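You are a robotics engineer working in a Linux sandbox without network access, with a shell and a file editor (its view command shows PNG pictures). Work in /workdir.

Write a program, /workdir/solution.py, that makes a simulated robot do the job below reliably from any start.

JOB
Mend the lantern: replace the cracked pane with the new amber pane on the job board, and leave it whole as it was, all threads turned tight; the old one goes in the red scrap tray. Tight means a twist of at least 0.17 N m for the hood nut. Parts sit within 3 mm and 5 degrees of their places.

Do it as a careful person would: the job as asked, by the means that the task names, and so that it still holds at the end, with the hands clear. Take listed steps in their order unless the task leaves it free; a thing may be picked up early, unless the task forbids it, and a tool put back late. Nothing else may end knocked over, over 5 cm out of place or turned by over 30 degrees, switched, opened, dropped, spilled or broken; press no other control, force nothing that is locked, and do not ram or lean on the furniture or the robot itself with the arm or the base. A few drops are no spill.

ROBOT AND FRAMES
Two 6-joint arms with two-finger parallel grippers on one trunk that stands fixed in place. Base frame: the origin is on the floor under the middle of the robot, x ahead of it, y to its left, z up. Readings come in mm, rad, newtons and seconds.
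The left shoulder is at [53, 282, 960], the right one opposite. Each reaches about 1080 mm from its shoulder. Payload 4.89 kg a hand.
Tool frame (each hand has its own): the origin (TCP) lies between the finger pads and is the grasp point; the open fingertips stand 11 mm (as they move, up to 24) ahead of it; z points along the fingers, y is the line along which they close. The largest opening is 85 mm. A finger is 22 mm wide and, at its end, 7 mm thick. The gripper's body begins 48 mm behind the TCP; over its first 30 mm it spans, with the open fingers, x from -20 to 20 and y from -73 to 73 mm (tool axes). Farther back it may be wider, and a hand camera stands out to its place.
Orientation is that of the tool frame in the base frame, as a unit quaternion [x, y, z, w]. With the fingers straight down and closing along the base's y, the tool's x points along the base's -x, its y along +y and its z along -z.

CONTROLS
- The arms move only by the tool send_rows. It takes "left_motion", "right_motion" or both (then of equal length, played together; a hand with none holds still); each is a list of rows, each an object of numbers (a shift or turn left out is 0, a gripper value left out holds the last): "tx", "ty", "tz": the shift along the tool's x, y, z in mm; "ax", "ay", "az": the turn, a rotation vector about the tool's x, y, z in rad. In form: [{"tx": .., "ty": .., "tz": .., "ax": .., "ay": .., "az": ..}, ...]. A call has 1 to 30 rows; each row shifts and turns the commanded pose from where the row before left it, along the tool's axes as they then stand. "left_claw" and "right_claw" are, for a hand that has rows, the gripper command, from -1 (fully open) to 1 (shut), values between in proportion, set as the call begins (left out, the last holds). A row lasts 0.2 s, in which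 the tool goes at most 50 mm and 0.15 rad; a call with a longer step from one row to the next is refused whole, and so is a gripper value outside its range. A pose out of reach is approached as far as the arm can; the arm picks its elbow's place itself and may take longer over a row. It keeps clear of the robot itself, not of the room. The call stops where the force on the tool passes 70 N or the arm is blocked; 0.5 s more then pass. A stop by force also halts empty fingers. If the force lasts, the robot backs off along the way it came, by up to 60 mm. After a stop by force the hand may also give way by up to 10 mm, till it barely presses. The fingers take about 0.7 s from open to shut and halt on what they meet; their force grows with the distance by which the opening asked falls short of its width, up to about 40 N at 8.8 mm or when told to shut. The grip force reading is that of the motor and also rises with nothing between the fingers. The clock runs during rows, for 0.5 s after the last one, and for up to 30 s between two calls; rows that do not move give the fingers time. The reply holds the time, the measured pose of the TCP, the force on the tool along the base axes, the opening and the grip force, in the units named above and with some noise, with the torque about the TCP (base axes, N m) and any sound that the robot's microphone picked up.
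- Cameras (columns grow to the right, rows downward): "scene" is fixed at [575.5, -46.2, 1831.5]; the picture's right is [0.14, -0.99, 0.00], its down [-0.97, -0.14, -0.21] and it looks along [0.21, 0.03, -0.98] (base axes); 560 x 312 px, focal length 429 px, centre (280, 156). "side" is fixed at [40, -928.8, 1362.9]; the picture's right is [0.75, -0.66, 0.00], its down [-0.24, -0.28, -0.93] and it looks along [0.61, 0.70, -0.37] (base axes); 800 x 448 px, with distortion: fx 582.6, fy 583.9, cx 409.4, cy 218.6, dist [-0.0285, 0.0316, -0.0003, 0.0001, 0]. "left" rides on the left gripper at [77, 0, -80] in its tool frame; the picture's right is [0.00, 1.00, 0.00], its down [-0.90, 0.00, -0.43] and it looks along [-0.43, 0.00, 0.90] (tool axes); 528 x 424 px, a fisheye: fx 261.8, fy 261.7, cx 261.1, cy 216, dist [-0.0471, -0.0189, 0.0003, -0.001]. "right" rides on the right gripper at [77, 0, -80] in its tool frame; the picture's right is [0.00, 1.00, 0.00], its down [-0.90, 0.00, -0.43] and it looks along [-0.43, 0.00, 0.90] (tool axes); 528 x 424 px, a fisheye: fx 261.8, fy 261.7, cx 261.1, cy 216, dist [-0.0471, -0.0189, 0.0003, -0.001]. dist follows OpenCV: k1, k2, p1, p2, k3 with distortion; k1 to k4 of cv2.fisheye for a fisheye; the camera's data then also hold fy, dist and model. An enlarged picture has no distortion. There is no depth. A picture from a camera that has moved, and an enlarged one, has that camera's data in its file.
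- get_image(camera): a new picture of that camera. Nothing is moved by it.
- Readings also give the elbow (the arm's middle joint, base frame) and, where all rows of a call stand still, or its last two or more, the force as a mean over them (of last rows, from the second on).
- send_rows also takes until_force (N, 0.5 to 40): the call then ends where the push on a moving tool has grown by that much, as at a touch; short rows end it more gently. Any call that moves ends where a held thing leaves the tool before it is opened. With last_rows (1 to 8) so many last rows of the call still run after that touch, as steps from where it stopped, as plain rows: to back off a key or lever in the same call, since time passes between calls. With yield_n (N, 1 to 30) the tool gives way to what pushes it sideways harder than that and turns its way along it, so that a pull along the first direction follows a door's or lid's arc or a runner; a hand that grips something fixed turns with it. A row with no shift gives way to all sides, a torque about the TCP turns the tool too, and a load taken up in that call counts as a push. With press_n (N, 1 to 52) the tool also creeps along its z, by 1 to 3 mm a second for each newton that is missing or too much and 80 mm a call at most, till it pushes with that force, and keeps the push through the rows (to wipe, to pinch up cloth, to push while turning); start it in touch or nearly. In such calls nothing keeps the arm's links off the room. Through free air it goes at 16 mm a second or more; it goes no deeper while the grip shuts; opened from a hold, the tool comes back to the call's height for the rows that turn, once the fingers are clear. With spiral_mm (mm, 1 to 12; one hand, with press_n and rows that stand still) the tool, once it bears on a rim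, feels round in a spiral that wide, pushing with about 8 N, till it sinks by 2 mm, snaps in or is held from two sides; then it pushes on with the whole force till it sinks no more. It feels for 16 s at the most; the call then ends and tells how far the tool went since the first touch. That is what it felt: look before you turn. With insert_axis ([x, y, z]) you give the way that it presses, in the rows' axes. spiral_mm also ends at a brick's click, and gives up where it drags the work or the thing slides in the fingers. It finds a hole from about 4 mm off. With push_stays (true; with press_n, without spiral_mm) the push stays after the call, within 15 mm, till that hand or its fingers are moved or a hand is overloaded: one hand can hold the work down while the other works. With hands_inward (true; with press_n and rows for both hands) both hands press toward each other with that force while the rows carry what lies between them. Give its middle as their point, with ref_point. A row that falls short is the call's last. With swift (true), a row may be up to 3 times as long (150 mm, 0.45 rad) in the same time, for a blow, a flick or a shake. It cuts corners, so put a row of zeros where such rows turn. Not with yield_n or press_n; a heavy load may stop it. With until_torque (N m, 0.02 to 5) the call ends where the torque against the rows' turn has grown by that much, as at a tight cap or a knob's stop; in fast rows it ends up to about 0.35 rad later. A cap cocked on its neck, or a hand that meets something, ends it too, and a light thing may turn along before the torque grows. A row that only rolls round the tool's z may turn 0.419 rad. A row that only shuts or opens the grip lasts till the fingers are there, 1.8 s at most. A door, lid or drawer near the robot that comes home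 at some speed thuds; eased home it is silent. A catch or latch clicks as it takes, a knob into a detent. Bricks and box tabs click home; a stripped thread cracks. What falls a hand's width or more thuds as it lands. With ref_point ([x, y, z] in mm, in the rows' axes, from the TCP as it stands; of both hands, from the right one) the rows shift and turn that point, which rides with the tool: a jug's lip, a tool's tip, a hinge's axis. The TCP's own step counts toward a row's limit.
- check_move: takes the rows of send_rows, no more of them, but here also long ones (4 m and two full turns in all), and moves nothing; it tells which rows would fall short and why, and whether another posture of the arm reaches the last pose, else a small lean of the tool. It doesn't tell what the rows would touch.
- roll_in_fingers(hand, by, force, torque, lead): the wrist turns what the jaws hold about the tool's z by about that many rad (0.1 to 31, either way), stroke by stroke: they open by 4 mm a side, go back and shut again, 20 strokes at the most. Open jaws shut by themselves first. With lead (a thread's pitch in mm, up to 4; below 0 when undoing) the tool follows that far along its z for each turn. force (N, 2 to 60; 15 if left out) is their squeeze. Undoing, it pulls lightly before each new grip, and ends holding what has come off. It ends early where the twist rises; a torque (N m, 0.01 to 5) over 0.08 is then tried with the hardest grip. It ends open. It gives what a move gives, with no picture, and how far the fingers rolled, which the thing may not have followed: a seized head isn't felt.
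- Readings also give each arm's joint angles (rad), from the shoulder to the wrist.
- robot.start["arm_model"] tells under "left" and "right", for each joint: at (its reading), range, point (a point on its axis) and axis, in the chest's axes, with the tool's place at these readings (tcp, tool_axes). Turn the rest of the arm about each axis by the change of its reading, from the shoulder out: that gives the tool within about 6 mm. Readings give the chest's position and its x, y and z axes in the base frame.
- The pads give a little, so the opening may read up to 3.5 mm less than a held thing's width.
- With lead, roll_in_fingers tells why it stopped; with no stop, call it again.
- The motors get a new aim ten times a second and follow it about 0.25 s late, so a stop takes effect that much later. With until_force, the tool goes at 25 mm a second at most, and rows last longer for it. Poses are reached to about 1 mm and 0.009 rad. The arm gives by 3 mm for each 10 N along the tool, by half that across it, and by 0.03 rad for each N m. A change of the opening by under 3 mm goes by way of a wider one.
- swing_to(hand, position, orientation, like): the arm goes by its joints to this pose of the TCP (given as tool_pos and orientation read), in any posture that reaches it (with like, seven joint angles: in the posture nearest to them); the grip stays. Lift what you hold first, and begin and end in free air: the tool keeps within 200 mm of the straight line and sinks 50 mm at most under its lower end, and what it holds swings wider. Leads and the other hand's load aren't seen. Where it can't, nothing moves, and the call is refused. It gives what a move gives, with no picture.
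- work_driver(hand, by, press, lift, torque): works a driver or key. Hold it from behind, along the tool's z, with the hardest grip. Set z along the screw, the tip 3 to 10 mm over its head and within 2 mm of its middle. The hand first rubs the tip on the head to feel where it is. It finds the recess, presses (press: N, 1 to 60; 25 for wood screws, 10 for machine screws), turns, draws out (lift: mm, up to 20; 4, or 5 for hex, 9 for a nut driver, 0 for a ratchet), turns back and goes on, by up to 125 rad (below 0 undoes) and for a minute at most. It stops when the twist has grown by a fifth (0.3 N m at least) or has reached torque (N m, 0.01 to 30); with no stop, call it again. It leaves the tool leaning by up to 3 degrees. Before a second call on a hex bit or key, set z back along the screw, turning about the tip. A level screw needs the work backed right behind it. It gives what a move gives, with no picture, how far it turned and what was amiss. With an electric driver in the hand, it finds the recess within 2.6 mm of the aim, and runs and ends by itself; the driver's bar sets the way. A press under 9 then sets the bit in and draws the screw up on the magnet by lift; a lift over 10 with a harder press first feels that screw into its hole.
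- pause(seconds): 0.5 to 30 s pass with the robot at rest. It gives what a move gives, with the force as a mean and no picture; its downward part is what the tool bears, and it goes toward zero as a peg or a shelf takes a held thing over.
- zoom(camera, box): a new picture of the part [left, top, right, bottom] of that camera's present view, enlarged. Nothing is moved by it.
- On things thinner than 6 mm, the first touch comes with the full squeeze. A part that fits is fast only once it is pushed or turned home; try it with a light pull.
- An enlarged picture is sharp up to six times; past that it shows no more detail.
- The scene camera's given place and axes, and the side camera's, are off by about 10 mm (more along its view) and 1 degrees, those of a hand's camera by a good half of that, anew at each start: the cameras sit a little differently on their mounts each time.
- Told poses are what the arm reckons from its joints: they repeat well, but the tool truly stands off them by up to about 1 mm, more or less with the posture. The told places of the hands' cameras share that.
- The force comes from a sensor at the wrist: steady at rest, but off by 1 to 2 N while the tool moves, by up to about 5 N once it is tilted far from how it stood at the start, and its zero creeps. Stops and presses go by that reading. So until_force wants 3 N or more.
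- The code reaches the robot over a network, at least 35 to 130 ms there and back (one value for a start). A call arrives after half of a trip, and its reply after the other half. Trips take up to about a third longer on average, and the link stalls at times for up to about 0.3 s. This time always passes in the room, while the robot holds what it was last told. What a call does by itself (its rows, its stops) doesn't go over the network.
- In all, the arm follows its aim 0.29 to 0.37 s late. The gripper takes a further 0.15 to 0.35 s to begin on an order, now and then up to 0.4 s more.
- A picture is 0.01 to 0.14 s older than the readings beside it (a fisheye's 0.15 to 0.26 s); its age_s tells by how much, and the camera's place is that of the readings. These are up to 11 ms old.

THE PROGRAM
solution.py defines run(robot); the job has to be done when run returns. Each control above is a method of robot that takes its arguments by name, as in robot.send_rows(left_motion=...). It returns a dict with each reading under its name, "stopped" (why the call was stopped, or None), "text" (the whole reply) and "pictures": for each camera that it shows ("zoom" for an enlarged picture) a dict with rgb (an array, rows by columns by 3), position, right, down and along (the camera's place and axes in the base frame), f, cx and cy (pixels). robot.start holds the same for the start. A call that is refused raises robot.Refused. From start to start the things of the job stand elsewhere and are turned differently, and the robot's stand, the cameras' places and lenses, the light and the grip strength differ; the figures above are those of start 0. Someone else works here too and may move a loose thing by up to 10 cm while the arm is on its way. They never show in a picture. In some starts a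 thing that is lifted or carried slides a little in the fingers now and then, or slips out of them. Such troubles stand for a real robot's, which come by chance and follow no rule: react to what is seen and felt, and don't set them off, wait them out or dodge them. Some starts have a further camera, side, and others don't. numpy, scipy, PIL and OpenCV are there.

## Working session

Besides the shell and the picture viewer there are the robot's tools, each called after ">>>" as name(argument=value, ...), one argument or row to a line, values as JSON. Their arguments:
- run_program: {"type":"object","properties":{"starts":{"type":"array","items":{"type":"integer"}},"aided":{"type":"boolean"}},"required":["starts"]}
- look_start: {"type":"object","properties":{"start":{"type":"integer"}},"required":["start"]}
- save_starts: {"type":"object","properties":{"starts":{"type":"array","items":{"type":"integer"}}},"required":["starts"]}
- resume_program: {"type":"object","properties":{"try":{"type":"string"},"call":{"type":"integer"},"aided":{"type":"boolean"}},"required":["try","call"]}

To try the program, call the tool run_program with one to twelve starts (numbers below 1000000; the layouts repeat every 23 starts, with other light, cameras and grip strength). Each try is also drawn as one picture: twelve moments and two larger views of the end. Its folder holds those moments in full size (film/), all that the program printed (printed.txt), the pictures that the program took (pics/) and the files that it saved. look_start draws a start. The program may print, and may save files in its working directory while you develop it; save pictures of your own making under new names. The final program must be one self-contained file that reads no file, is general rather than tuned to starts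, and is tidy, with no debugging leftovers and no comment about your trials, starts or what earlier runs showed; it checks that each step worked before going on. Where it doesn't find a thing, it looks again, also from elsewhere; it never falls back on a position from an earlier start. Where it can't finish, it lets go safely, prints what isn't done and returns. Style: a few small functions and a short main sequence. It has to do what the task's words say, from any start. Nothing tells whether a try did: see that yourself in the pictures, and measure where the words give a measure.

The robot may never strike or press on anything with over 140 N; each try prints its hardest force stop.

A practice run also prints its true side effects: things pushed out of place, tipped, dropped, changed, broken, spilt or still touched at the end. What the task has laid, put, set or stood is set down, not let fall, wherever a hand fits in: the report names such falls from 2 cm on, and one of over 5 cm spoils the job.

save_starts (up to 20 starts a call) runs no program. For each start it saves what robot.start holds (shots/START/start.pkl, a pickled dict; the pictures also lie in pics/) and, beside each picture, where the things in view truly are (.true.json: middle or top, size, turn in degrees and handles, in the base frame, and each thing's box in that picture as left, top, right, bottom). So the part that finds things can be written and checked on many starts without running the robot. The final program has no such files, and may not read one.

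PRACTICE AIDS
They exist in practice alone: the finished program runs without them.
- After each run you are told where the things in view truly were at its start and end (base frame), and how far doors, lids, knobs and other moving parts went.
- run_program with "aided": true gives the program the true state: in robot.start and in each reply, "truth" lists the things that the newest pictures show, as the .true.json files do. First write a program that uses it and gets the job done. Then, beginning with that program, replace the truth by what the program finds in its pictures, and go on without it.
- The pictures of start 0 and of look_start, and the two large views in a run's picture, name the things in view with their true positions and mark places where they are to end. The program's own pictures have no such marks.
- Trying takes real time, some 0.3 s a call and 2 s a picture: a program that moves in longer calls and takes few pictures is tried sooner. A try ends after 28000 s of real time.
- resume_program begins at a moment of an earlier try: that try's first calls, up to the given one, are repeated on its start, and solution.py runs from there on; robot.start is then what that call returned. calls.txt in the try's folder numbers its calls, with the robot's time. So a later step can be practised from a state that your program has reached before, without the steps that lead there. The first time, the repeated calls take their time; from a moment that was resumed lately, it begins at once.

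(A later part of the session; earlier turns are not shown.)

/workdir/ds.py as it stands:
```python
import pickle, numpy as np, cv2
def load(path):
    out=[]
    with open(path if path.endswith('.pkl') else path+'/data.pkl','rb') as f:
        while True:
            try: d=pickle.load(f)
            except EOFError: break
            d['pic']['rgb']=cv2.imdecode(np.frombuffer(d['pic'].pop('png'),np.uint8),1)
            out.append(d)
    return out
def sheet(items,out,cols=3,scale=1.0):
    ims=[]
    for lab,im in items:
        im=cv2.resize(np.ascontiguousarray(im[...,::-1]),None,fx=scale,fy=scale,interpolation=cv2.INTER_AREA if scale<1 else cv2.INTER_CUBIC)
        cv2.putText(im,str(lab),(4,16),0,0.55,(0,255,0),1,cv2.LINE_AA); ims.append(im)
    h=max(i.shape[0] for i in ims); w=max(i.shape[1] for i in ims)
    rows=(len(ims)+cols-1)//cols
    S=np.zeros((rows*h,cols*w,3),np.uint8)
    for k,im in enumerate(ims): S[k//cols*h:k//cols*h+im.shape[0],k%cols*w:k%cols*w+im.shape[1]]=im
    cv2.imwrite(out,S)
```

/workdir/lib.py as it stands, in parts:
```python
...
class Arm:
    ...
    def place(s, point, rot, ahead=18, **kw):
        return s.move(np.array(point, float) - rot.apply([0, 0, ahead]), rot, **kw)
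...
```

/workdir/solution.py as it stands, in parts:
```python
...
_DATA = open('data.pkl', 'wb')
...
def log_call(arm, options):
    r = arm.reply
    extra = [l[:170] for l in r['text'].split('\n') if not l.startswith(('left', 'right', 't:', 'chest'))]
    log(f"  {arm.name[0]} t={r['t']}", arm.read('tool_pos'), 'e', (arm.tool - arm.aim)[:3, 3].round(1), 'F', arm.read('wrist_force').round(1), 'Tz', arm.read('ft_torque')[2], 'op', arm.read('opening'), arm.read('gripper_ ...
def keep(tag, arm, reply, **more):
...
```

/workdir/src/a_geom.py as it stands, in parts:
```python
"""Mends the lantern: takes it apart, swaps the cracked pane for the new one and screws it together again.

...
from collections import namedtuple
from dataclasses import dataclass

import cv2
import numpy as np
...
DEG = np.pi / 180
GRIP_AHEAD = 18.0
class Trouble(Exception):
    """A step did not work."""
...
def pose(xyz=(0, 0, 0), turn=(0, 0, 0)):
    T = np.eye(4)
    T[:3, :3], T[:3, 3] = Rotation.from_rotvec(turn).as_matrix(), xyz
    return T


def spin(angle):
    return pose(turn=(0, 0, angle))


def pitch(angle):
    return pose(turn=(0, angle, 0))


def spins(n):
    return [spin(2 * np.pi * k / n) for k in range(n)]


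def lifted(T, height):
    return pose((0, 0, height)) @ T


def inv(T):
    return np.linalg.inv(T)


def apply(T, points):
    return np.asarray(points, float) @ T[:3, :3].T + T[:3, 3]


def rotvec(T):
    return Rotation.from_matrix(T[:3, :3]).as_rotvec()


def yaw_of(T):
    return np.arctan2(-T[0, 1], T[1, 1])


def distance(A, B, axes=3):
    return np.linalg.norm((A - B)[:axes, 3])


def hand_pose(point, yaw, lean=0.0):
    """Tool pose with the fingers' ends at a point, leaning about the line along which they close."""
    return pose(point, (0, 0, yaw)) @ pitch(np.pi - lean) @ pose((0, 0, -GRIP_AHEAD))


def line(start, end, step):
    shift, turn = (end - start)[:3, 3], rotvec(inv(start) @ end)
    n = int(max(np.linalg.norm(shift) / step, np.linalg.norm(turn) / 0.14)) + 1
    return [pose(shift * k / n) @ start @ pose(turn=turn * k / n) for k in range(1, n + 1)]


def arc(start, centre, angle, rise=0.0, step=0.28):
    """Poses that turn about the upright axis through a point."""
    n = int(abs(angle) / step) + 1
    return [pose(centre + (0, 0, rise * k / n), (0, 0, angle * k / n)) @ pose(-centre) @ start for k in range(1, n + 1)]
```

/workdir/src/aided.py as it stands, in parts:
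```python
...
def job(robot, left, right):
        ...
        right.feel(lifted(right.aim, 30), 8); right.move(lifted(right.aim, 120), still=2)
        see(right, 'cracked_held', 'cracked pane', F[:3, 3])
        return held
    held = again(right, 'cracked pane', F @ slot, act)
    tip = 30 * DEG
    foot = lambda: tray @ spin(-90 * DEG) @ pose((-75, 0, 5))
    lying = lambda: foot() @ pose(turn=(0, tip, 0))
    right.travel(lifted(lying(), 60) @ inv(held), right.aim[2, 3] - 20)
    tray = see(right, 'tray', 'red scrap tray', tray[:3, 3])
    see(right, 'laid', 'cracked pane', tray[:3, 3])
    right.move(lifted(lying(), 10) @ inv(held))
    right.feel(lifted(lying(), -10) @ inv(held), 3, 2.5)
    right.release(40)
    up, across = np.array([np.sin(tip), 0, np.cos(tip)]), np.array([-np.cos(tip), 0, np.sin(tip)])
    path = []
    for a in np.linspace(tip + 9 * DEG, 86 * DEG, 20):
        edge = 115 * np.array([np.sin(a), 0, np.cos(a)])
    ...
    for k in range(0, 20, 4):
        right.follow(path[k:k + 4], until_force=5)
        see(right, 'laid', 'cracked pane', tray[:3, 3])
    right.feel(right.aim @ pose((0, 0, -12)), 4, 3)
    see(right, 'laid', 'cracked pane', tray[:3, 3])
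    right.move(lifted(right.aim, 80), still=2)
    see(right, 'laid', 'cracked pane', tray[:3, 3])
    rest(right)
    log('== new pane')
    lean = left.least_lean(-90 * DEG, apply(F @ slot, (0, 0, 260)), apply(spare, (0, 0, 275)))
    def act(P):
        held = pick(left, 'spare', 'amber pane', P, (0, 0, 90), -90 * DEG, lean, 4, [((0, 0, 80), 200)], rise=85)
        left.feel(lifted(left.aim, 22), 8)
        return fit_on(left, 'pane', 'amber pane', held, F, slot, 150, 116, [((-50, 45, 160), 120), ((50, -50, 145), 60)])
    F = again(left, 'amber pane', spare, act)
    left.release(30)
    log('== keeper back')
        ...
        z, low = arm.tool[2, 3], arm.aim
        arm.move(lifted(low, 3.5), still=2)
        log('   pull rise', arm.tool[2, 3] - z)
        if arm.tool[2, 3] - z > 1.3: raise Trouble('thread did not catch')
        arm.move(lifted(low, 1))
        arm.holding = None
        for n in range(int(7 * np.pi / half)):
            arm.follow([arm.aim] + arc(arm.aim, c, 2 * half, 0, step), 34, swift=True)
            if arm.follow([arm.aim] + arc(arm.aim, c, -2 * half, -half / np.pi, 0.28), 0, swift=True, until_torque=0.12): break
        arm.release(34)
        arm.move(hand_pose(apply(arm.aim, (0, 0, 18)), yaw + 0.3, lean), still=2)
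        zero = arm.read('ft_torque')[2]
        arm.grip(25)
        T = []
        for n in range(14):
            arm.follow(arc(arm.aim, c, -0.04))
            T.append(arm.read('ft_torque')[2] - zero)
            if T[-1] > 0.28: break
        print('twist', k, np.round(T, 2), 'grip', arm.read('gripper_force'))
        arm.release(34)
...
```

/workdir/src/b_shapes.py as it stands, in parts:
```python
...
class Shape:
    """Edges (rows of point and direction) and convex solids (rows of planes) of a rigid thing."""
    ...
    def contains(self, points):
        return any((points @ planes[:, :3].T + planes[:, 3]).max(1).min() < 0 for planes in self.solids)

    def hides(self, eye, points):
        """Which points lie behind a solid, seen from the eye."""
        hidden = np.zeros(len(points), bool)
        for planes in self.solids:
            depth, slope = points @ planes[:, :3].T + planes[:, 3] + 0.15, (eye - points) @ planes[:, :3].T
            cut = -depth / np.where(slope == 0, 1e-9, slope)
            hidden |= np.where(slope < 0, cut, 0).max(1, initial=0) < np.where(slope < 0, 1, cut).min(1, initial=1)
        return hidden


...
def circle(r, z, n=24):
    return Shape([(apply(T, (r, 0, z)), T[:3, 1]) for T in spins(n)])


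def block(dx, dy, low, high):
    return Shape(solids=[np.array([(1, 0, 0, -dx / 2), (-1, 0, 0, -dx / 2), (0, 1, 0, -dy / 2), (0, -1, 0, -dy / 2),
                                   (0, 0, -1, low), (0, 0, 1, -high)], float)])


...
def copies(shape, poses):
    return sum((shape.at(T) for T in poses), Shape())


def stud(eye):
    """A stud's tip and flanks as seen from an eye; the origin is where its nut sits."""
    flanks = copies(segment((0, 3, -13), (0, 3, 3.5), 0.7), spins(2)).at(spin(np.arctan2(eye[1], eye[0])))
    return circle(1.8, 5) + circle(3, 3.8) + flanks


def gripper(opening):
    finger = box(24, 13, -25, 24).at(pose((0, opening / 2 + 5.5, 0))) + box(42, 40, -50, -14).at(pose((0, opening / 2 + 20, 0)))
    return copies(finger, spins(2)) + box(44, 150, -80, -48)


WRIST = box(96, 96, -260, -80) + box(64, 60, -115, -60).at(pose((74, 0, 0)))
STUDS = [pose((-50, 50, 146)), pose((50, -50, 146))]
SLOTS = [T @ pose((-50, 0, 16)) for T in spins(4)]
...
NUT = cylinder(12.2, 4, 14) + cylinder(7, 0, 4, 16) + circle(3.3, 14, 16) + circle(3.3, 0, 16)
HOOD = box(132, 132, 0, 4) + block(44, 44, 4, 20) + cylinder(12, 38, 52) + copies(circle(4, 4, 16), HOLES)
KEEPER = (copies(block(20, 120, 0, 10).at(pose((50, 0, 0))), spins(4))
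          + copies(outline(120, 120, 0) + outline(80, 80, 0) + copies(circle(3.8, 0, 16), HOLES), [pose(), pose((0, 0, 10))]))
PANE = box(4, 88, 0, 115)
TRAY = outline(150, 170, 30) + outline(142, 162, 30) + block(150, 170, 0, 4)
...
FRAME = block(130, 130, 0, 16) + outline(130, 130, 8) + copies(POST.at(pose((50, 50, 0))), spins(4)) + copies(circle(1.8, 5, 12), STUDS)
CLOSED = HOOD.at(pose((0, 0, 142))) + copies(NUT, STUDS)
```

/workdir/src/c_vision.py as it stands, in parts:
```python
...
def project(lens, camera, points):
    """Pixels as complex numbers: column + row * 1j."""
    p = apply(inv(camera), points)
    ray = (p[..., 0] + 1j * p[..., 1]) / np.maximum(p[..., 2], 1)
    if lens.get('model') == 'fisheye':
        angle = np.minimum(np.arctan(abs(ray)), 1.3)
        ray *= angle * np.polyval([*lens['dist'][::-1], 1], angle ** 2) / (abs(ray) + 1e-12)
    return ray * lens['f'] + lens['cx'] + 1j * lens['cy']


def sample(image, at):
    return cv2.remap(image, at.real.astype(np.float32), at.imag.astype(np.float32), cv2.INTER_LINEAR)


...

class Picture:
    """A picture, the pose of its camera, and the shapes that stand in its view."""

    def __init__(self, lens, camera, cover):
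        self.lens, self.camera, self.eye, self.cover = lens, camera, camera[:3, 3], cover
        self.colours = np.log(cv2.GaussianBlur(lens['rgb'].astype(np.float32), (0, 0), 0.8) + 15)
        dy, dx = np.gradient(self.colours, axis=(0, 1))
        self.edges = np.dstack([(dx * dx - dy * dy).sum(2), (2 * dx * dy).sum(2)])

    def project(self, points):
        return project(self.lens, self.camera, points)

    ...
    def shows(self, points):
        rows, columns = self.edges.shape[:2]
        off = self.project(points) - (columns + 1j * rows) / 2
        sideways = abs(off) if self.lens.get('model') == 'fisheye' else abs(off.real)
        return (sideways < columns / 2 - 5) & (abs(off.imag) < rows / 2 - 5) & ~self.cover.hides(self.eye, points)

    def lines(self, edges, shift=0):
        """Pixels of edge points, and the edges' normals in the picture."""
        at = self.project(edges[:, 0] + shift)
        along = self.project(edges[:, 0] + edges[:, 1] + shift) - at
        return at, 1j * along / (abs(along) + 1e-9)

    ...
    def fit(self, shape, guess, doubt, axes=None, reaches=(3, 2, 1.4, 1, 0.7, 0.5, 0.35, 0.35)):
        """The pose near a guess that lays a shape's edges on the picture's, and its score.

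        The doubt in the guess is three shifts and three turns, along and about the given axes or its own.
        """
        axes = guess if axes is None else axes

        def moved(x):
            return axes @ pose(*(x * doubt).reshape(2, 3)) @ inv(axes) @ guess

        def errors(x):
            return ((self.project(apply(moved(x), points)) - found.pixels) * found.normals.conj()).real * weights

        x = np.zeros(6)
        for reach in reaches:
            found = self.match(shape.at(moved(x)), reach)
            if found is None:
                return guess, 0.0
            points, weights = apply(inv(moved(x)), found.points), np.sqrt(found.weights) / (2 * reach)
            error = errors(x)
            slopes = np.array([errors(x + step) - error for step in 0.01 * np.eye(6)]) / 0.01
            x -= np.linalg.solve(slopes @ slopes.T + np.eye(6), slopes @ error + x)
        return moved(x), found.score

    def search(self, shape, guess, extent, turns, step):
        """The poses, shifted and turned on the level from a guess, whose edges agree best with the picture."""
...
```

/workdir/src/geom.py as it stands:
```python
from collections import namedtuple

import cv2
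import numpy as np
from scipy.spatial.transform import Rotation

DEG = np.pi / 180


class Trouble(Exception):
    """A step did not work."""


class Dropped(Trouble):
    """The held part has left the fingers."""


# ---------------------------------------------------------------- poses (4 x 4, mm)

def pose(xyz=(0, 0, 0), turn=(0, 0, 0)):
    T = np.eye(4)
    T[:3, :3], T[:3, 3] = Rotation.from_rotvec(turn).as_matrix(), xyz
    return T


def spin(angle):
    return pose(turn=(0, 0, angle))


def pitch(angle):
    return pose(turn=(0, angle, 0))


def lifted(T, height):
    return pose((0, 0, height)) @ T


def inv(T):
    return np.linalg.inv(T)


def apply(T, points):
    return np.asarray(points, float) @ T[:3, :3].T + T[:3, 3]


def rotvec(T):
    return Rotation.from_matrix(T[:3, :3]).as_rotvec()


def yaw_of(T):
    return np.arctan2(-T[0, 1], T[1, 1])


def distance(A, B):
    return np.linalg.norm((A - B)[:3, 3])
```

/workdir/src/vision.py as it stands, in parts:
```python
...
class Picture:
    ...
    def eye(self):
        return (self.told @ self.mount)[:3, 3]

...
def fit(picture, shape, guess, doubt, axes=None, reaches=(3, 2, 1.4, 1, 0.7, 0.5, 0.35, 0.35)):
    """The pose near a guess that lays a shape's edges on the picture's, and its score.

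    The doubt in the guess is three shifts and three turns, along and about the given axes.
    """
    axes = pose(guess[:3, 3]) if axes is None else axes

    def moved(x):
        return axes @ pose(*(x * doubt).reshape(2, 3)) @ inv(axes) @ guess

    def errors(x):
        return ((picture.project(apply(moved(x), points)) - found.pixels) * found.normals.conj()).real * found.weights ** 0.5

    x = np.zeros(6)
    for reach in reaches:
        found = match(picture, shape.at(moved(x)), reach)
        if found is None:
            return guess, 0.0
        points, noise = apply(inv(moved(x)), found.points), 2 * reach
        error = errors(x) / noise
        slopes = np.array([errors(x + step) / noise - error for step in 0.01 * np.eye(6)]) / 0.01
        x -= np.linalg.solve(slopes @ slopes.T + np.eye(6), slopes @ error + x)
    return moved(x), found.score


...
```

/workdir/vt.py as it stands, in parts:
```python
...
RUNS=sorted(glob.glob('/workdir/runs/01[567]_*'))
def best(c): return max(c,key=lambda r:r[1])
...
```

View /workdir/v/a.png

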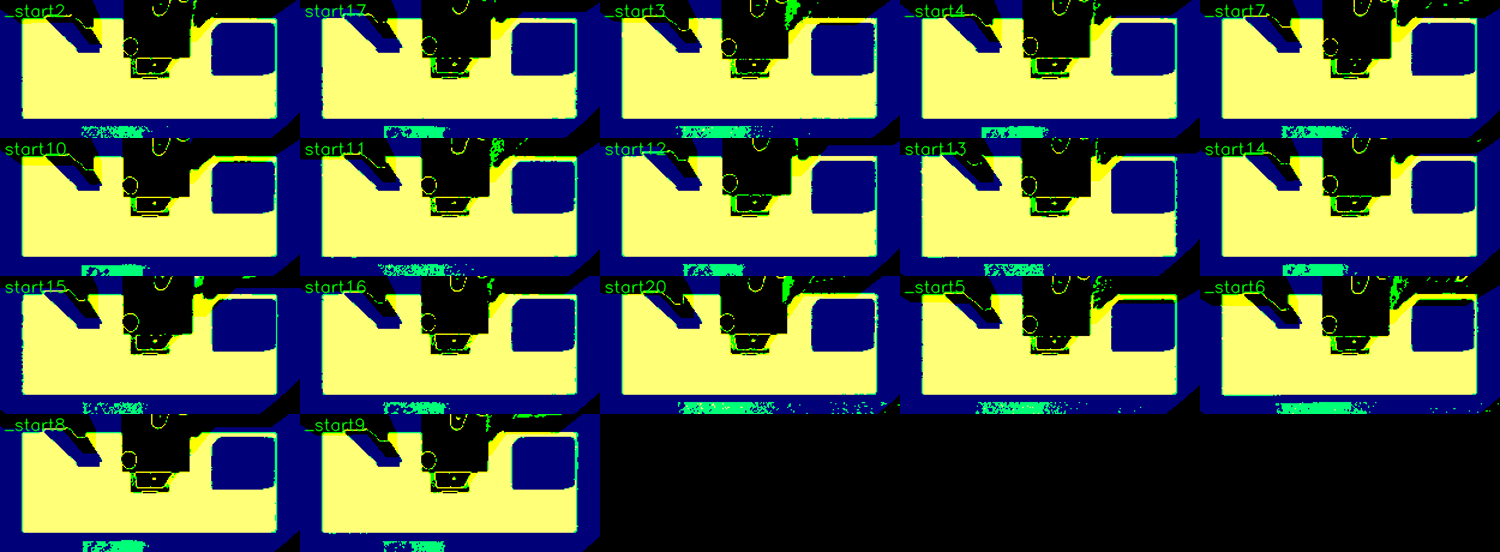

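```bash
cd /workdir && cat > t8.py <<'EOF'
from vt import *
R=[]
for run in RUNS[:8]:
    D=load(run); last=None
    for d in D:
        if d['cam']!='zoom': last=d; continue
        if not d['tag'].startswith(('spare','pane_over','cracked_on','nut_on')): continue
        z=d['pic']; n=last['pic']; h,w=z['rgb'].shape[:2]
        u,v=np.meshgrid(np.arange(w),np.arange(h)); rays=np.dstack([(u-z['cx'])/z['f'],(v-z['cy'])/z['f'],np.ones_like(u)])*100
        at=project(n,np.eye(4),rays); k=z['f']/n['f']
        A=cv2.GaussianBlur(z['rgb'].astype(np.float32).mean(2),(0,0),k*1.2); N=cv2.GaussianBlur(n['rgb'].astype(np.float32).mean(2),(0,0),0.8)
        def res(x):
            B=cv2.remap(N,(at.real+x[0]).astype(np.float32),(at.imag+x[1]).astype(np.float32),cv2.INTER_CUBIC)
            return (B*x[2]+x[3]-A)[30:-30:4,30:-30:4].ravel()
        r=least_squares(res,[0.3,0.3,1,0],diff_step=0.2)
        R.append((k,*r.x[:2],d['arm']=='left'))
R=np.array(R)
for lo,hi in((0,3),(3,5),(5,6.2),(6.2,12)):
    m=(R[:,0]>lo)&(R[:,0]<=hi); print(lo,hi,m.sum(),R[m].mean(0),R[m].std(0))
EOF
python3 t8.py
```

```text
0 3 11 [ 1.99 -0.38 -0.05  0.73] [0.44 0.12 0.18 0.45]
3 5 8 [ 3.72 -0.47 -0.49  1.  ] [0.04 0.09 0.06 0.  ]
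5 6.2 16 [ 5.7  -0.75 -0.7   0.5 ] [0.01 0.21 0.15 0.5 ]
6.2 12 18 [ 6.94 -0.53 -0.69  0.44] [0.21 0.11 0.21 0.5 ]
```

```bash
cd /workdir && python3 - <<'EOF'
s=open('src/c_vision.py').read()
s=s.replace("return ray * lens['f'] + lens['cx'] + 1j * lens['cy']","return ray * lens['f'] + lens['cx'] + 1j * lens['cy'] - (0.5 + 0.5j)")
s=s.replace("along and about the given axes or its own.","along and about the base's axes or given ones.")
s=s.replace("axes = guess if axes is None else axes","axes = pose(guess[:3, 3]) if axes is None else axes")
s=s.replace("""    def lines(self, edges, shift=0):""","""    def tints(self, points):
        \"\"\"Logarithms of red over green and of green over blue.\"\"\"
        return -np.diff(sample(self.colours, self.project(np.reshape(points, (-1, 1, 3)))))[:, 0]

    def keep_tint(self, low, high):
        self.edges *= cv2.dilate(cv2.inRange(-np.diff(self.colours), low, high), np.ones((7, 7)))[..., None] > 0

    def blot_out_cover(self):
        for at in self.project(self.cover.points[self.shows(self.cover.points)]):
            cv2.circle(self.edges, (round(at.real), round(at.imag)), 3, (0, 0), -1)

    def lines(self, edges, shift=0):""")
s=s.replace("""class Picture:""","""def best(fits):
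    return max(fits, key=lambda fit: fit[1])


class Picture:""")
open('src/c_vision.py','w').write(s)
s=open('src/b_shapes.py').read()
s=s.replace("""    def hides(self, eye""","""    def heights(self, T):
        z = apply(T, self.points)[:, 2]
        return z.min(), z.max()

    def hides(self, eye""")
s=s.replace("""def gripper(opening):""","""@cache
def gripper(opening):""")
open('src/b_shapes.py','w').write(s)
s=open('src/a_geom.py').read()
s=s.replace("from dataclasses import dataclass\n","from dataclasses import dataclass\nfrom functools import cache\n")
open('src/a_geom.py','w').write(s)
EOF
cat > src/d_arm.py <<'EOF'
# ---------------------------------------------------------------- the arms

class Arm:
    """One arm, its camera (pose in the tool), and the part it holds (hold: pose in the tool)."""

    def __init__(self, robot, name):
        self.robot, self.name, self.reply = robot, name, robot.start
        self.side = 1 if name == 'left' else -1
        self.shoulder = np.add(robot.start['chest position'], (60, 420 * self.side, 0))
        self.lens = robot.start['pictures'][name]
        axes = Rotation.from_matrix(np.column_stack([self.lens[key] for key in ('right', 'down', 'along')]))
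        self.camera = inv(self.tool) @ pose(self.lens['position'], axes.as_rotvec())
        self.aim = self.tool
        self.part = self.hold = None

    def read(self, key):
        return np.array(self.reply[f'{self.name}_{key}'], float)

    @property
    def tool(self):
        return pose(self.read('tool_pos'), Rotation.from_quat(self.read('orientation')).as_rotvec())

    def heading(self, point):
        """Direction of the arm's plane when its wrist is over a point."""
        x, y = (point - self.shoulder)[:2]
        return np.arctan2(y, x) + self.side * np.arcsin(134 / max(134, np.hypot(x, y)))

    def roll(self, T):
        return yaw_of(spin(-self.heading(T[:3, 3])) @ T)

    def spare_reach(self, T):
        """By how many mm the arm is short of being stretched at a tool pose."""
        wrist = apply(T, (0, 0, -242))
        plane = spin(self.heading(wrist))
        link = np.cross(T[:3, 2], plane[:3, 1])
        x, _, z = apply(inv(plane), wrist - 100 * link / np.linalg.norm(link) - self.shoulder)
        return 817 - np.hypot(x, z)

    def strain(self, T):
        """How awkward a tool pose is."""
        tilt = np.arccos(np.clip(-T[2, 2], -1, 1))
        if tilt > 60 * DEG or abs(self.roll(T)) > 140 * DEG or self.spare_reach(T) < 10:
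            return np.inf
        return abs(self.roll(T)) + 2 * tilt - self.spare_reach(T) / 1000

    def picture(self, points=None, margin=0):
        """The camera's whole view, or enlarged about some points with a margin in mm."""
        if points is None:
            return self.robot.get_image(camera=self.name)['pictures'][self.name]
        around = points[:, None] + margin * np.vstack([np.eye(3), -np.eye(3)])
        at = project(self.lens, self.tool @ self.camera, around)
        size = np.array(self.lens['rgb'].shape[1::-1])
        low = np.clip((at.real.min(), at.imag.min()), (40, 0), size - (80, 40))
        high = np.clip((at.real.max(), at.imag.max()), low + 40, size - (40, 0))
        return self.robot.zoom(camera=self.name, box=[int(edge) for edge in (*low, *high)])['pictures']['zoom']

    def row_to(self, T):
        step = inv(self.aim) @ T
        shift, turn = step[:3, 3].round(1), rotvec(step).round(3)
        if abs(shift).max() < 0.15 and abs(turn).max() < 0.0015:
            shift, turn = np.zeros(3), np.zeros(3)
        self.aim = self.aim @ pose(shift, turn)
        return dict(zip(('tx', 'ty', 'tz', 'ax', 'ay', 'az'), map(float, (*shift, *turn))))

    def follow(self, poses, opening=None, still=0, **options):
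        """Goes through tool poses; tells whether the robot stopped on the way."""
        poses = poses + poses[-1:] * still
        if opening is not None:
            options[f'{self.name}_claw'] = 1 - opening / 42.5
        for first in range(0, len(poses), 30):
            rows = [self.row_to(T) for T in poses[first:first + 30]]
            self.reply = self.robot.send_rows(**{f'{self.name}_motion': rows}, **options)
            if self.reply['stopped']:
                self.aim = self.tool
                break
        if self.part and self.read('opening') < self.part.width / 2:
            part, self.part = self.part, None
            part.pose, part.lost = self.tool @ self.hold, True
            raise Trouble(f'the {part.name} slipped out of the fingers')
        return bool(self.reply['stopped'])

    def move(self, *corners, **options):
        step = 25 if self.part else 45
        poses = [T for a, b in zip((self.aim, *corners), corners) for T in line(a, b, step) + [b]]
        if self.follow(poses, **options):
            raise Trouble(f'the {self.name} arm was stopped: {self.reply["stopped"]}')

    def settle(self, T, **options):
        """Goes to a pose in free air, and once more by what it missed it."""
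        self.move(T, still=1, **options)
        if distance(self.tool, T) > 0.5:
            self.aim = self.tool
            self.move(T, still=1)

    def feel(self, T, force=4, step=5):
        """Goes slowly to a pose; tells whether the hand met something."""
        return self.follow(line(self.aim, T, step), until_force=force)

    def grip(self, part):
        self.follow([self.aim], opening=0)
        if abs(self.read('opening') - part.width) > 2.5:
            raise Trouble(f'the fingers missed the {part.name}')

    def release(self, opening):
        self.part = None
        self.follow([self.aim], opening, still=1)
        self.aim = self.tool


EOF
cat > src/e_bench.py <<'EOF'
# ---------------------------------------------------------------- the things on the bench

RESTING = np.array((3, 3, 0.1, 0.001, 0.001, 0.05))
LEVEL = np.array((10, 10, 15, 0.002, 0.002, 0.1))
TUMBLED = np.array((10, 10, 15, 0.2, 0.2, 0.2))
IN_HAND = np.array((1, 1, 4, 0.01, 0.01, 0.01))
ROUGH = (4, 4, 3, 3, 2, 2, 1.4, 1, 0.7, 0.5)
NEAR_TURNS, ALL_TURNS = np.arange(-12, 13, 4) * DEG, np.arange(-90, 90, 6) * DEG


@dataclass(eq=False)
class Part:
    name: str
    shape: Shape
    twins: list                 # own poses in which it looks and works the same
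    enough: float               # the least score of a true fit
    tint: tuple = None          # bounds of its colour, where that tells it from the rest
    rests: tuple = (pose(),)    # the ways it can lie, the right one first
    grips: list = ()            # tool poses in its own frame
    width: float = 0            # between the fingers
    seat: np.ndarray = None     # its place in the lantern
    depth: float = 0            # how far it slides into its seat
    parking: tuple = None       # where to put it by, from the lantern, and how much room it takes
    pose: np.ndarray = None
    lost: bool = True


def grips(point, yaws, leans):
    return [hand_pose(point, yaw * DEG, lean * DEG) for yaw in yaws for lean in leans]


def make_nut(name, seat, parking):
    rests = (pose(), pose((-9, 0, 12.2)) @ pitch(90 * DEG), pose((0, 0, 14)) @ pitch(180 * DEG))
    holds = grips((0, 0, 9), [0], (0, 15, -15, 25, -25, 35, -35, 55, -55, 90, -90, 180)) + grips((-5.5, 0, 9), [0], [-145])
    return Part(name, NUT, spins(24), 0.6, None, rests, holds, 24.5, seat, 5, parking)


def make_pane(name):
    holds = grips((0, 0, 90), [90], (0, 5, 10, 15, 20, 25, 30))
    return Part(name, PANE, spins(2), 0.3, ((0.35, 0.5), (0.8, 2.5)), grips=holds, width=4, seat=SLOTS[0], depth=116)


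def make_keeper():
    flip = pose((0, 0, 10), np.pi * np.sqrt((0.5, 0.5, 0)))
    holds = [T @ grip for T in spins(4)[:2] for grip in grips((0, 50, 7.5), (0, 180), (0, 15, -15, 30, -30))]
    return Part('keeper', KEEPER, [T @ side for T in spins(2) for side in (pose(), flip)], 0.45, grips=holds, width=20,
                seat=pose((0, 0, 132)), depth=19, parking=(-118, 150, 68))


def make_hood():
    return Part('hood', HOOD, spins(2), 0.45, grips=grips((0, 0, 43), (0, 45, 90, 135), (10, 20, 30, -15, -30)), width=23.5,
                seat=pose((0, 0, 142)), depth=9, parking=(-118, 315, 72))


class Bench:
    """What is known of the things on the bench, and the ways to look at them and to reach them."""

    def __init__(self, robot):
        self.arms = [Arm(robot, 'left'), Arm(robot, 'right')]
        self.arm = self.arms[1]
        self.lantern = Part('lantern', FRAME + copies(PANE, SLOTS[1:]), spins(2), 0.4)
        self.tray = Part('scrap tray', TRAY, spins(2), 0.35, ((0.55, -0.1), (1.3, 0.35)))
        self.nuts = [make_nut('near nut', STUDS[0], (-140, 10, 35)), make_nut('far nut', STUDS[1], (-140, -80, 35))]
        self.hood, self.keeper = make_hood(), make_keeper()
        self.old, self.new = make_pane('cracked pane'), make_pane('new pane')
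        self.mounted = [self.old, self.keeper, self.hood, *self.nuts]
        self.things = [self.lantern, self.tray, self.new, *self.mounted]
        self.board = self.origin = None

    def shape_of(self, part):
        return sum((p.shape.at(p.seat) for p in self.mounted if part is self.lantern), part.shape)

    def others(self, part):
        skipped = [part, *self.mounted] if part is self.lantern else [part]
        return sum((p.shape.at(p.pose) for p in self.things if p not in skipped and p.pose is not None), Shape())

    def put(self, part, T):
        part.pose, part.lost = T, False
        for inner in self.mounted if part is self.lantern else []:
            self.put(inner, T @ inner.seat)

    # -- moving

    def over(self, T, part=None, hold=None):
        """A tool pose raised till the fingers, and a part in them, would pass over everything."""
        hand = gripper(0) if hold is None else gripper(0) + part.shape.at(hold)
        ceiling = self.others(part).points[:, 2].max(initial=0) + 10
        return lifted(T, max(0, ceiling - hand.heights(T)[0]))

    def travel(self, arm, T, opening=None):
        """Up, across and warily down to a pose; the other arm steps aside."""
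        if arm is not self.arm:
            self.rest()
            self.arm = arm
        load = (arm.part, arm.hold) if arm.part else ()
        up, above, roll = self.over(arm.aim, *load), self.over(T, *load), arm.roll(T) - arm.roll(arm.aim)
        halfway = arc(up, up[:3, 3], roll / 2)[-1:] if abs(roll) > 120 * DEG else []
        arm.move(up, *halfway, above, still=1, opening=opening)
        if distance(above, T) > 1 and arm.follow(line(above, T, 12), still=2, until_force=8):
            raise Trouble(f'the {arm.name} hand met something on its way down')

    def rest(self):
        self.travel(self.arm, hand_pose(self.arm.shoulder + (480, -80 * self.arm.side, 100), 0))

    def clears(self, part, T):
        """Whether the hand can come straight down to a pose."""
        things = self.others(part) + block(4000, 4000, 0, self.board - 3)
        hands = ((gripper(part.width + 16) + WRIST).at(lifted(T, rise)) for rise in (0, 30, 60, 100, 140))
        return not any(things.contains(hand.points) or hand.contains(things.points) for hand in hands)

    def easiest(self, arm, part, places, grip):
        """The least strain with which an arm holds a part at one of some places: strain, place and twin."""
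        ways = [(arm.strain(T @ twin @ grip), T, twin) for T in places for twin in part.twins]
        for strain, T, twin in sorted((way for way in ways if way[0] < np.inf), key=lambda way: way[0]):
            tool = grasp(part, T @ twin, grip)
            if arm.spare_reach(self.over(tool, part, inv(grip))) > 10 and self.clears(part, tool):
                return strain, T, twin
        return np.inf, None, None

    def plan(self, part, goals):
        """The easiest way to carry a part to one of some goals: arm, grip and goal, or None."""
        least, way = np.inf, None
        for arm in self.arms:
            for grip in part.grips:
                first, _, start = self.easiest(arm, part, [part.pose], grip)
                second, goal, end = self.easiest(arm, part, goals if first < least else [], grip)
                if first + second < least:
                    least, way, twin = first + second, (arm, end @ grip, goal), start @ inv(end)
        if way:
            part.pose = part.pose @ twin
        return way

    # -- looking

    def view(self, point, arm=None):
        """Takes a camera over a point, or as near to that as an arm reaches."""
        arms = [arm] if arm else sorted(self.arms, key=lambda a: a is not self.arm)
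        for back in range(30, 600, 40):
            for arm in arms:
                for lean in np.arange(0, 21, 5) * DEG:
                    T = self.over(hand_pose((point[0] - back, point[1], self.board + 230), 0, lean))
                    if arm.spare_reach(T) > 15:
                        return self.travel(arm, T, 85)
        raise Trouble('no arm reaches a place to look from')

    def look(self, part, points=None, margin=0):
        arm = self.arm
        hand = gripper(round(float(arm.read('opening')))).at(arm.tool)
        return Picture(arm.picture(points, margin), arm.tool @ arm.camera, hand + self.others(part))

    def sight(self, part, play=0):
        """Fits a resting part where it is thought to be, or up to so many mm off; tells whether it is there."""
        shape = self.shape_of(part)
        picture = self.look(part, apply(part.pose, shape.points), play + 6)
        near = picture.search(shape, part.pose, (play, play), NEAR_TURNS, 3)[:2] if play else []
        T, score = best(picture.fit(shape, guess, RESTING) for guess in [part.pose, *near])
        if score > part.enough:
            self.put(part, T)
        return score > part.enough

    def sight_held(self):
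        """Measures how the held part sits in the fingers."""
        arm, part = self.arm, self.arm.part
        picture = self.look(part, apply(arm.tool @ arm.hold, part.shape.points), 8)
        guesses = (arm.tool @ pose((0, 0, slide)) @ arm.hold for slide in (0, 4, 8))
        T, score = best(picture.fit(part.shape, T, IN_HAND, arm.tool @ pose((0, 0, GRIP_AHEAD))) for T in guesses)
        if score > part.enough:
            arm.hold = inv(arm.tool) @ T

    def sight_stud(self, seat):
        """Where the nut of a stud is to sit."""
        guess = self.lantern.pose @ seat
        picture = self.look(self.arm.part, guess[None, :3, 3], 16)
        shape = stud(apply(inv(guess), picture.eye))
        near = picture.search(shape, guess, (6, 6), [0], 1)[:2]
        T, score = best(picture.fit(shape, T, RESTING * (1, 1, 1, 1, 1, 0.01), reaches=(1, 0.7, 0.5, 0.35, 0.25)) for T in [guess, *near])
        return (T if score > 0.5 else guess)[:3, 3]

    def sight_studs(self):
        """Sharpens the lantern's pose by its two studs."""
        a, b = (self.sight_stud(seat) for seat in STUDS)
        self.put(self.lantern, pose((*(a + b)[:2] / 2, self.board), (0, 0, np.arctan2(*(b - a)[1::-1]) + 45 * DEG)))

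    def identify(self, part, guess):
        """Fits a part near a guess in any of the ways it may lie; tells whether it is there."""
        shape = self.shape_of(part)
        picture = self.look(part, apply(guess, shape.points), 20)
        guesses = [T for rest in part.rests
                   for T in picture.search(shape, guess @ rest, (12, 12), np.arange(-180, 180, 12) * DEG if abs(rest[2, 2]) < 0.5 else NEAR_TURNS, 3)[:2]]
        level = best(picture.fit(shape, T, LEVEL, reaches=ROUGH + (0.35,)) for T in guesses)
        tumbled = best(picture.fit(shape, T, TUMBLED, reaches=ROUGH + (0.35,)) for T in guesses)
        T, score = tumbled if part.grips and tumbled[1] > level[1] + 0.1 else level
        if score > part.enough:
            self.put(part, T)
        return score > part.enough

    def hunt(self, part, levels):
        """Searches the camera's whole view for a part that stands at one of some heights."""
        shape, picture = self.shape_of(part), self.look(part)
        picture.blot_out_cover()
        if part.tint:
            picture.keep_tint(*part.tint)
        turns = [0] if part in self.nuts else ALL_TURNS
        middle = picture.eye[:2] + (100, 0)
        guesses = [T for z in levels for T in picture.search(shape, pose((*middle, z)), (220, 300), turns, 5)]
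        fits = [(T, picture.fit(shape, T, LEVEL, reaches=ROUGH)[1]) for T in guesses]
        return any(self.identify(part, T) for T, score in sorted(fits, key=lambda fit: -fit[1])[:4] if score > 0.2)

    def search_round(self, part):
        """Hunts for a part from one viewpoint after another."""
        start = self.arm.tool if part.pose is None else part.pose
        around = [pose((x, y, 0)) @ self.lantern.pose for x, y in ((0, 220), (0, -220), (-130, 0), (-60, 420), (-60, -420))]
        around.sort(key=lambda T: distance(T, start))
        for T in around if part.pose is None else [start, *around]:
            self.view(T[:3, 3])
            if self.hunt(part, [self.board, self.board + 140] if part.parking else [self.board]):
                low = self.shape_of(part).heights(part.pose)[0] - self.board
                return self.put(part, lifted(part.pose, -low if abs(low) < 3 or not part.parking else 0))
        raise Trouble(f'cannot find the {part.name}')

    def locate(self, part, arm=None):
        """Looks for a part where it is thought to be, and if it is not there, all round."""
        if part in self.mounted:
            self.locate(self.lantern)
            if self.sight(part) and distance(part.pose, self.lantern.pose @ part.seat) < 3:
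                return
            self.mounted.remove(part)
        elif not part.lost:
            self.view(part.pose[:3, 3], arm)
            if self.sight(part, 18):
                return
        self.search_round(part)

    def free_spot(self, part):
        """The patch of bare board with room for a part that is nearest to its parking place."""
        x, y, room = part.parking
        wish = pose((x, y, 0)) @ pose(self.lantern.pose[:3, 3])
        self.view(wish[:3, 3] + (60, 0, 0))
        picture = self.look(part)
        grid = np.stack(np.meshgrid(*[np.arange(-300, 301, 4)] * 2, 0), -1)[:, :, 0]
        points = apply(wish, grid).reshape(-1, 3)
        seen, tints = picture.shows(points), picture.tints(points)
        wood = np.median(tints[seen & (np.linalg.norm(points - self.lantern.pose[:3, 3], axis=1) < 180)], 0)
        bare = (seen & (np.linalg.norm(tints - wood, axis=1) < 0.13)).reshape(grid.shape[:2])
        roomy = cv2.erode(cv2.medianBlur(bare.astype(np.uint8), 3), np.ones((room // 4 * 2 + 1,) * 2), borderValue=0) > 0
        if not roomy.any():
            raise Trouble(f'no room for the {part.name} on the board')
        return wish @ pose(min(grid[roomy], key=np.linalg.norm))


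def grasp(part, T, grip):
    """The tool pose of a grip, raised so that the fingertips clear what the part stands on."""
    return lifted(T @ grip, max(0, part.shape.heights(T)[0] + 1.5 - gripper(0).heights(T @ grip)[0]))


EOF
cat > src/f_job.py <<'EOF'
# ---------------------------------------------------------------- getting to know the bench

def find_lantern(bench):
    """Finds the closed lantern roughly, on a bench of unknown height."""
    arm, closed = bench.arms[0], Part('lantern', CLOSED, spins(2), 0.45)
    for x, y in ((720, 60), (650, 300), (600, -100)):
        bench.travel(arm, hand_pose((x, y, 1090), 0), 85)
        if bench.hunt(closed, range(680, 860, 30)):
            return bench.put(bench.lantern, closed.pose)
    raise Trouble('cannot find the lantern')


def calibrate(bench, arm):
    """Finds how the camera truly sits on a hand, from views of the lantern with the hand turned three ways."""
    corners = np.array([(x, y, 146) for x in (-60, 60) for y in (-60, 60)])
    doubt, told, rough, views = np.array((10, 10, 20, 0.02, 0.02, 0.1)), arm.camera, bench.lantern.pose, []
    for x, y, z, yaw in ((-105, 60, 335, 0), (-85, 30, 250, 0), (-85, 30, 250, 80), (-85, 30, 250, -80)):
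        bench.travel(arm, hand_pose(rough[:3, 3] + (x, y * arm.side, z), yaw * DEG), 85)
        picture = bench.look(bench.lantern, apply(rough, CLOSED.points), 35)
        T, score = best(picture.fit(CLOSED, T, doubt, pose(apply(T, (0, 0, 146))), ROUGH)
                        for T in picture.search(CLOSED, rough, (36, 36), NEAR_TURNS, 3)[:2])
        if score < 0.45:
            raise Trouble(f'the {arm.name} camera does not make out the lantern')
        views.append((arm.tool, apply(inv(picture.camera) @ T, corners)))

    def solved(x):
        return told @ pose(x[:3], x[3:6] / 100), rough @ pose((*x[6:8], 0), (0, 0, x[8] / 100))

    def errors(x):
        camera, lantern = solved(x)
        misses = [apply(tool @ camera, seen) - apply(lantern, corners) for tool, seen in views]
        return np.r_[np.ravel(misses), x[:3] / 50, x[3:6] / 5]

    arm.camera, lantern = solved(least_squares(errors, np.zeros(9)).x)
    bench.put(bench.lantern, lantern)


def touch_height(bench, arm):
    """Settles the lantern's height, and with it the camera's, by a light touch on a nut."""
    top = max((apply(nut.pose, (0, 0, 14)) for nut in bench.nuts), key=lambda p: arm.spare_reach(hand_pose(p, 0)))
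    bench.travel(arm, hand_pose(top + (0, 0, 50), 0), 0)
    if not arm.feel(hand_pose(top - (0, 0, 35), 0), 3, 2):
        raise Trouble('the nut is not where it was seen')
    error = apply(arm.tool, (0, 0, 23.5))[2] - top[2]
    arm.settle(lifted(arm.aim, 40))
    arm.camera = pose((0, 0, -error)) @ arm.camera
    bench.put(bench.lantern, lifted(bench.lantern.pose, error))
    bench.board = bench.lantern.pose[2, 3]


def shows_crack(bench, slot):
    """Whether a pane has thin pale lines on it."""
    T = bench.lantern.pose @ slot
    view = hand_pose(apply(T, (-65, 0, 175)), np.clip(yaw_of(T), -70 * DEG, 70 * DEG), 28 * DEG)
    bench.travel(min(bench.arms, key=lambda arm: arm.strain(view)), view, 85)
    picture = bench.look(bench.lantern)
    face = np.stack(np.meshgrid(0, np.arange(-34, 34, 0.5), np.arange(12, 100, 0.5)), -1)[:, 0]
    blue = sample(picture.colours, picture.project(apply(T, face)))[..., 2]
    return np.percentile(cv2.morphologyEx(blue, cv2.MORPH_TOPHAT, np.ones((9, 9))), 97) > 0.25


def survey(bench):
    find_lantern(bench)
    calibrate(bench, bench.arms[0])
    touch_height(bench, bench.arms[0])
    bench.locate(bench.new)
    calibrate(bench, bench.arms[1])
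    *near, rear = sorted(SLOTS, key=lambda slot: (bench.lantern.pose @ slot)[0, 3])
    bench.old.seat = bench.new.seat = next((slot for slot in near if shows_crack(bench, slot)), rear)
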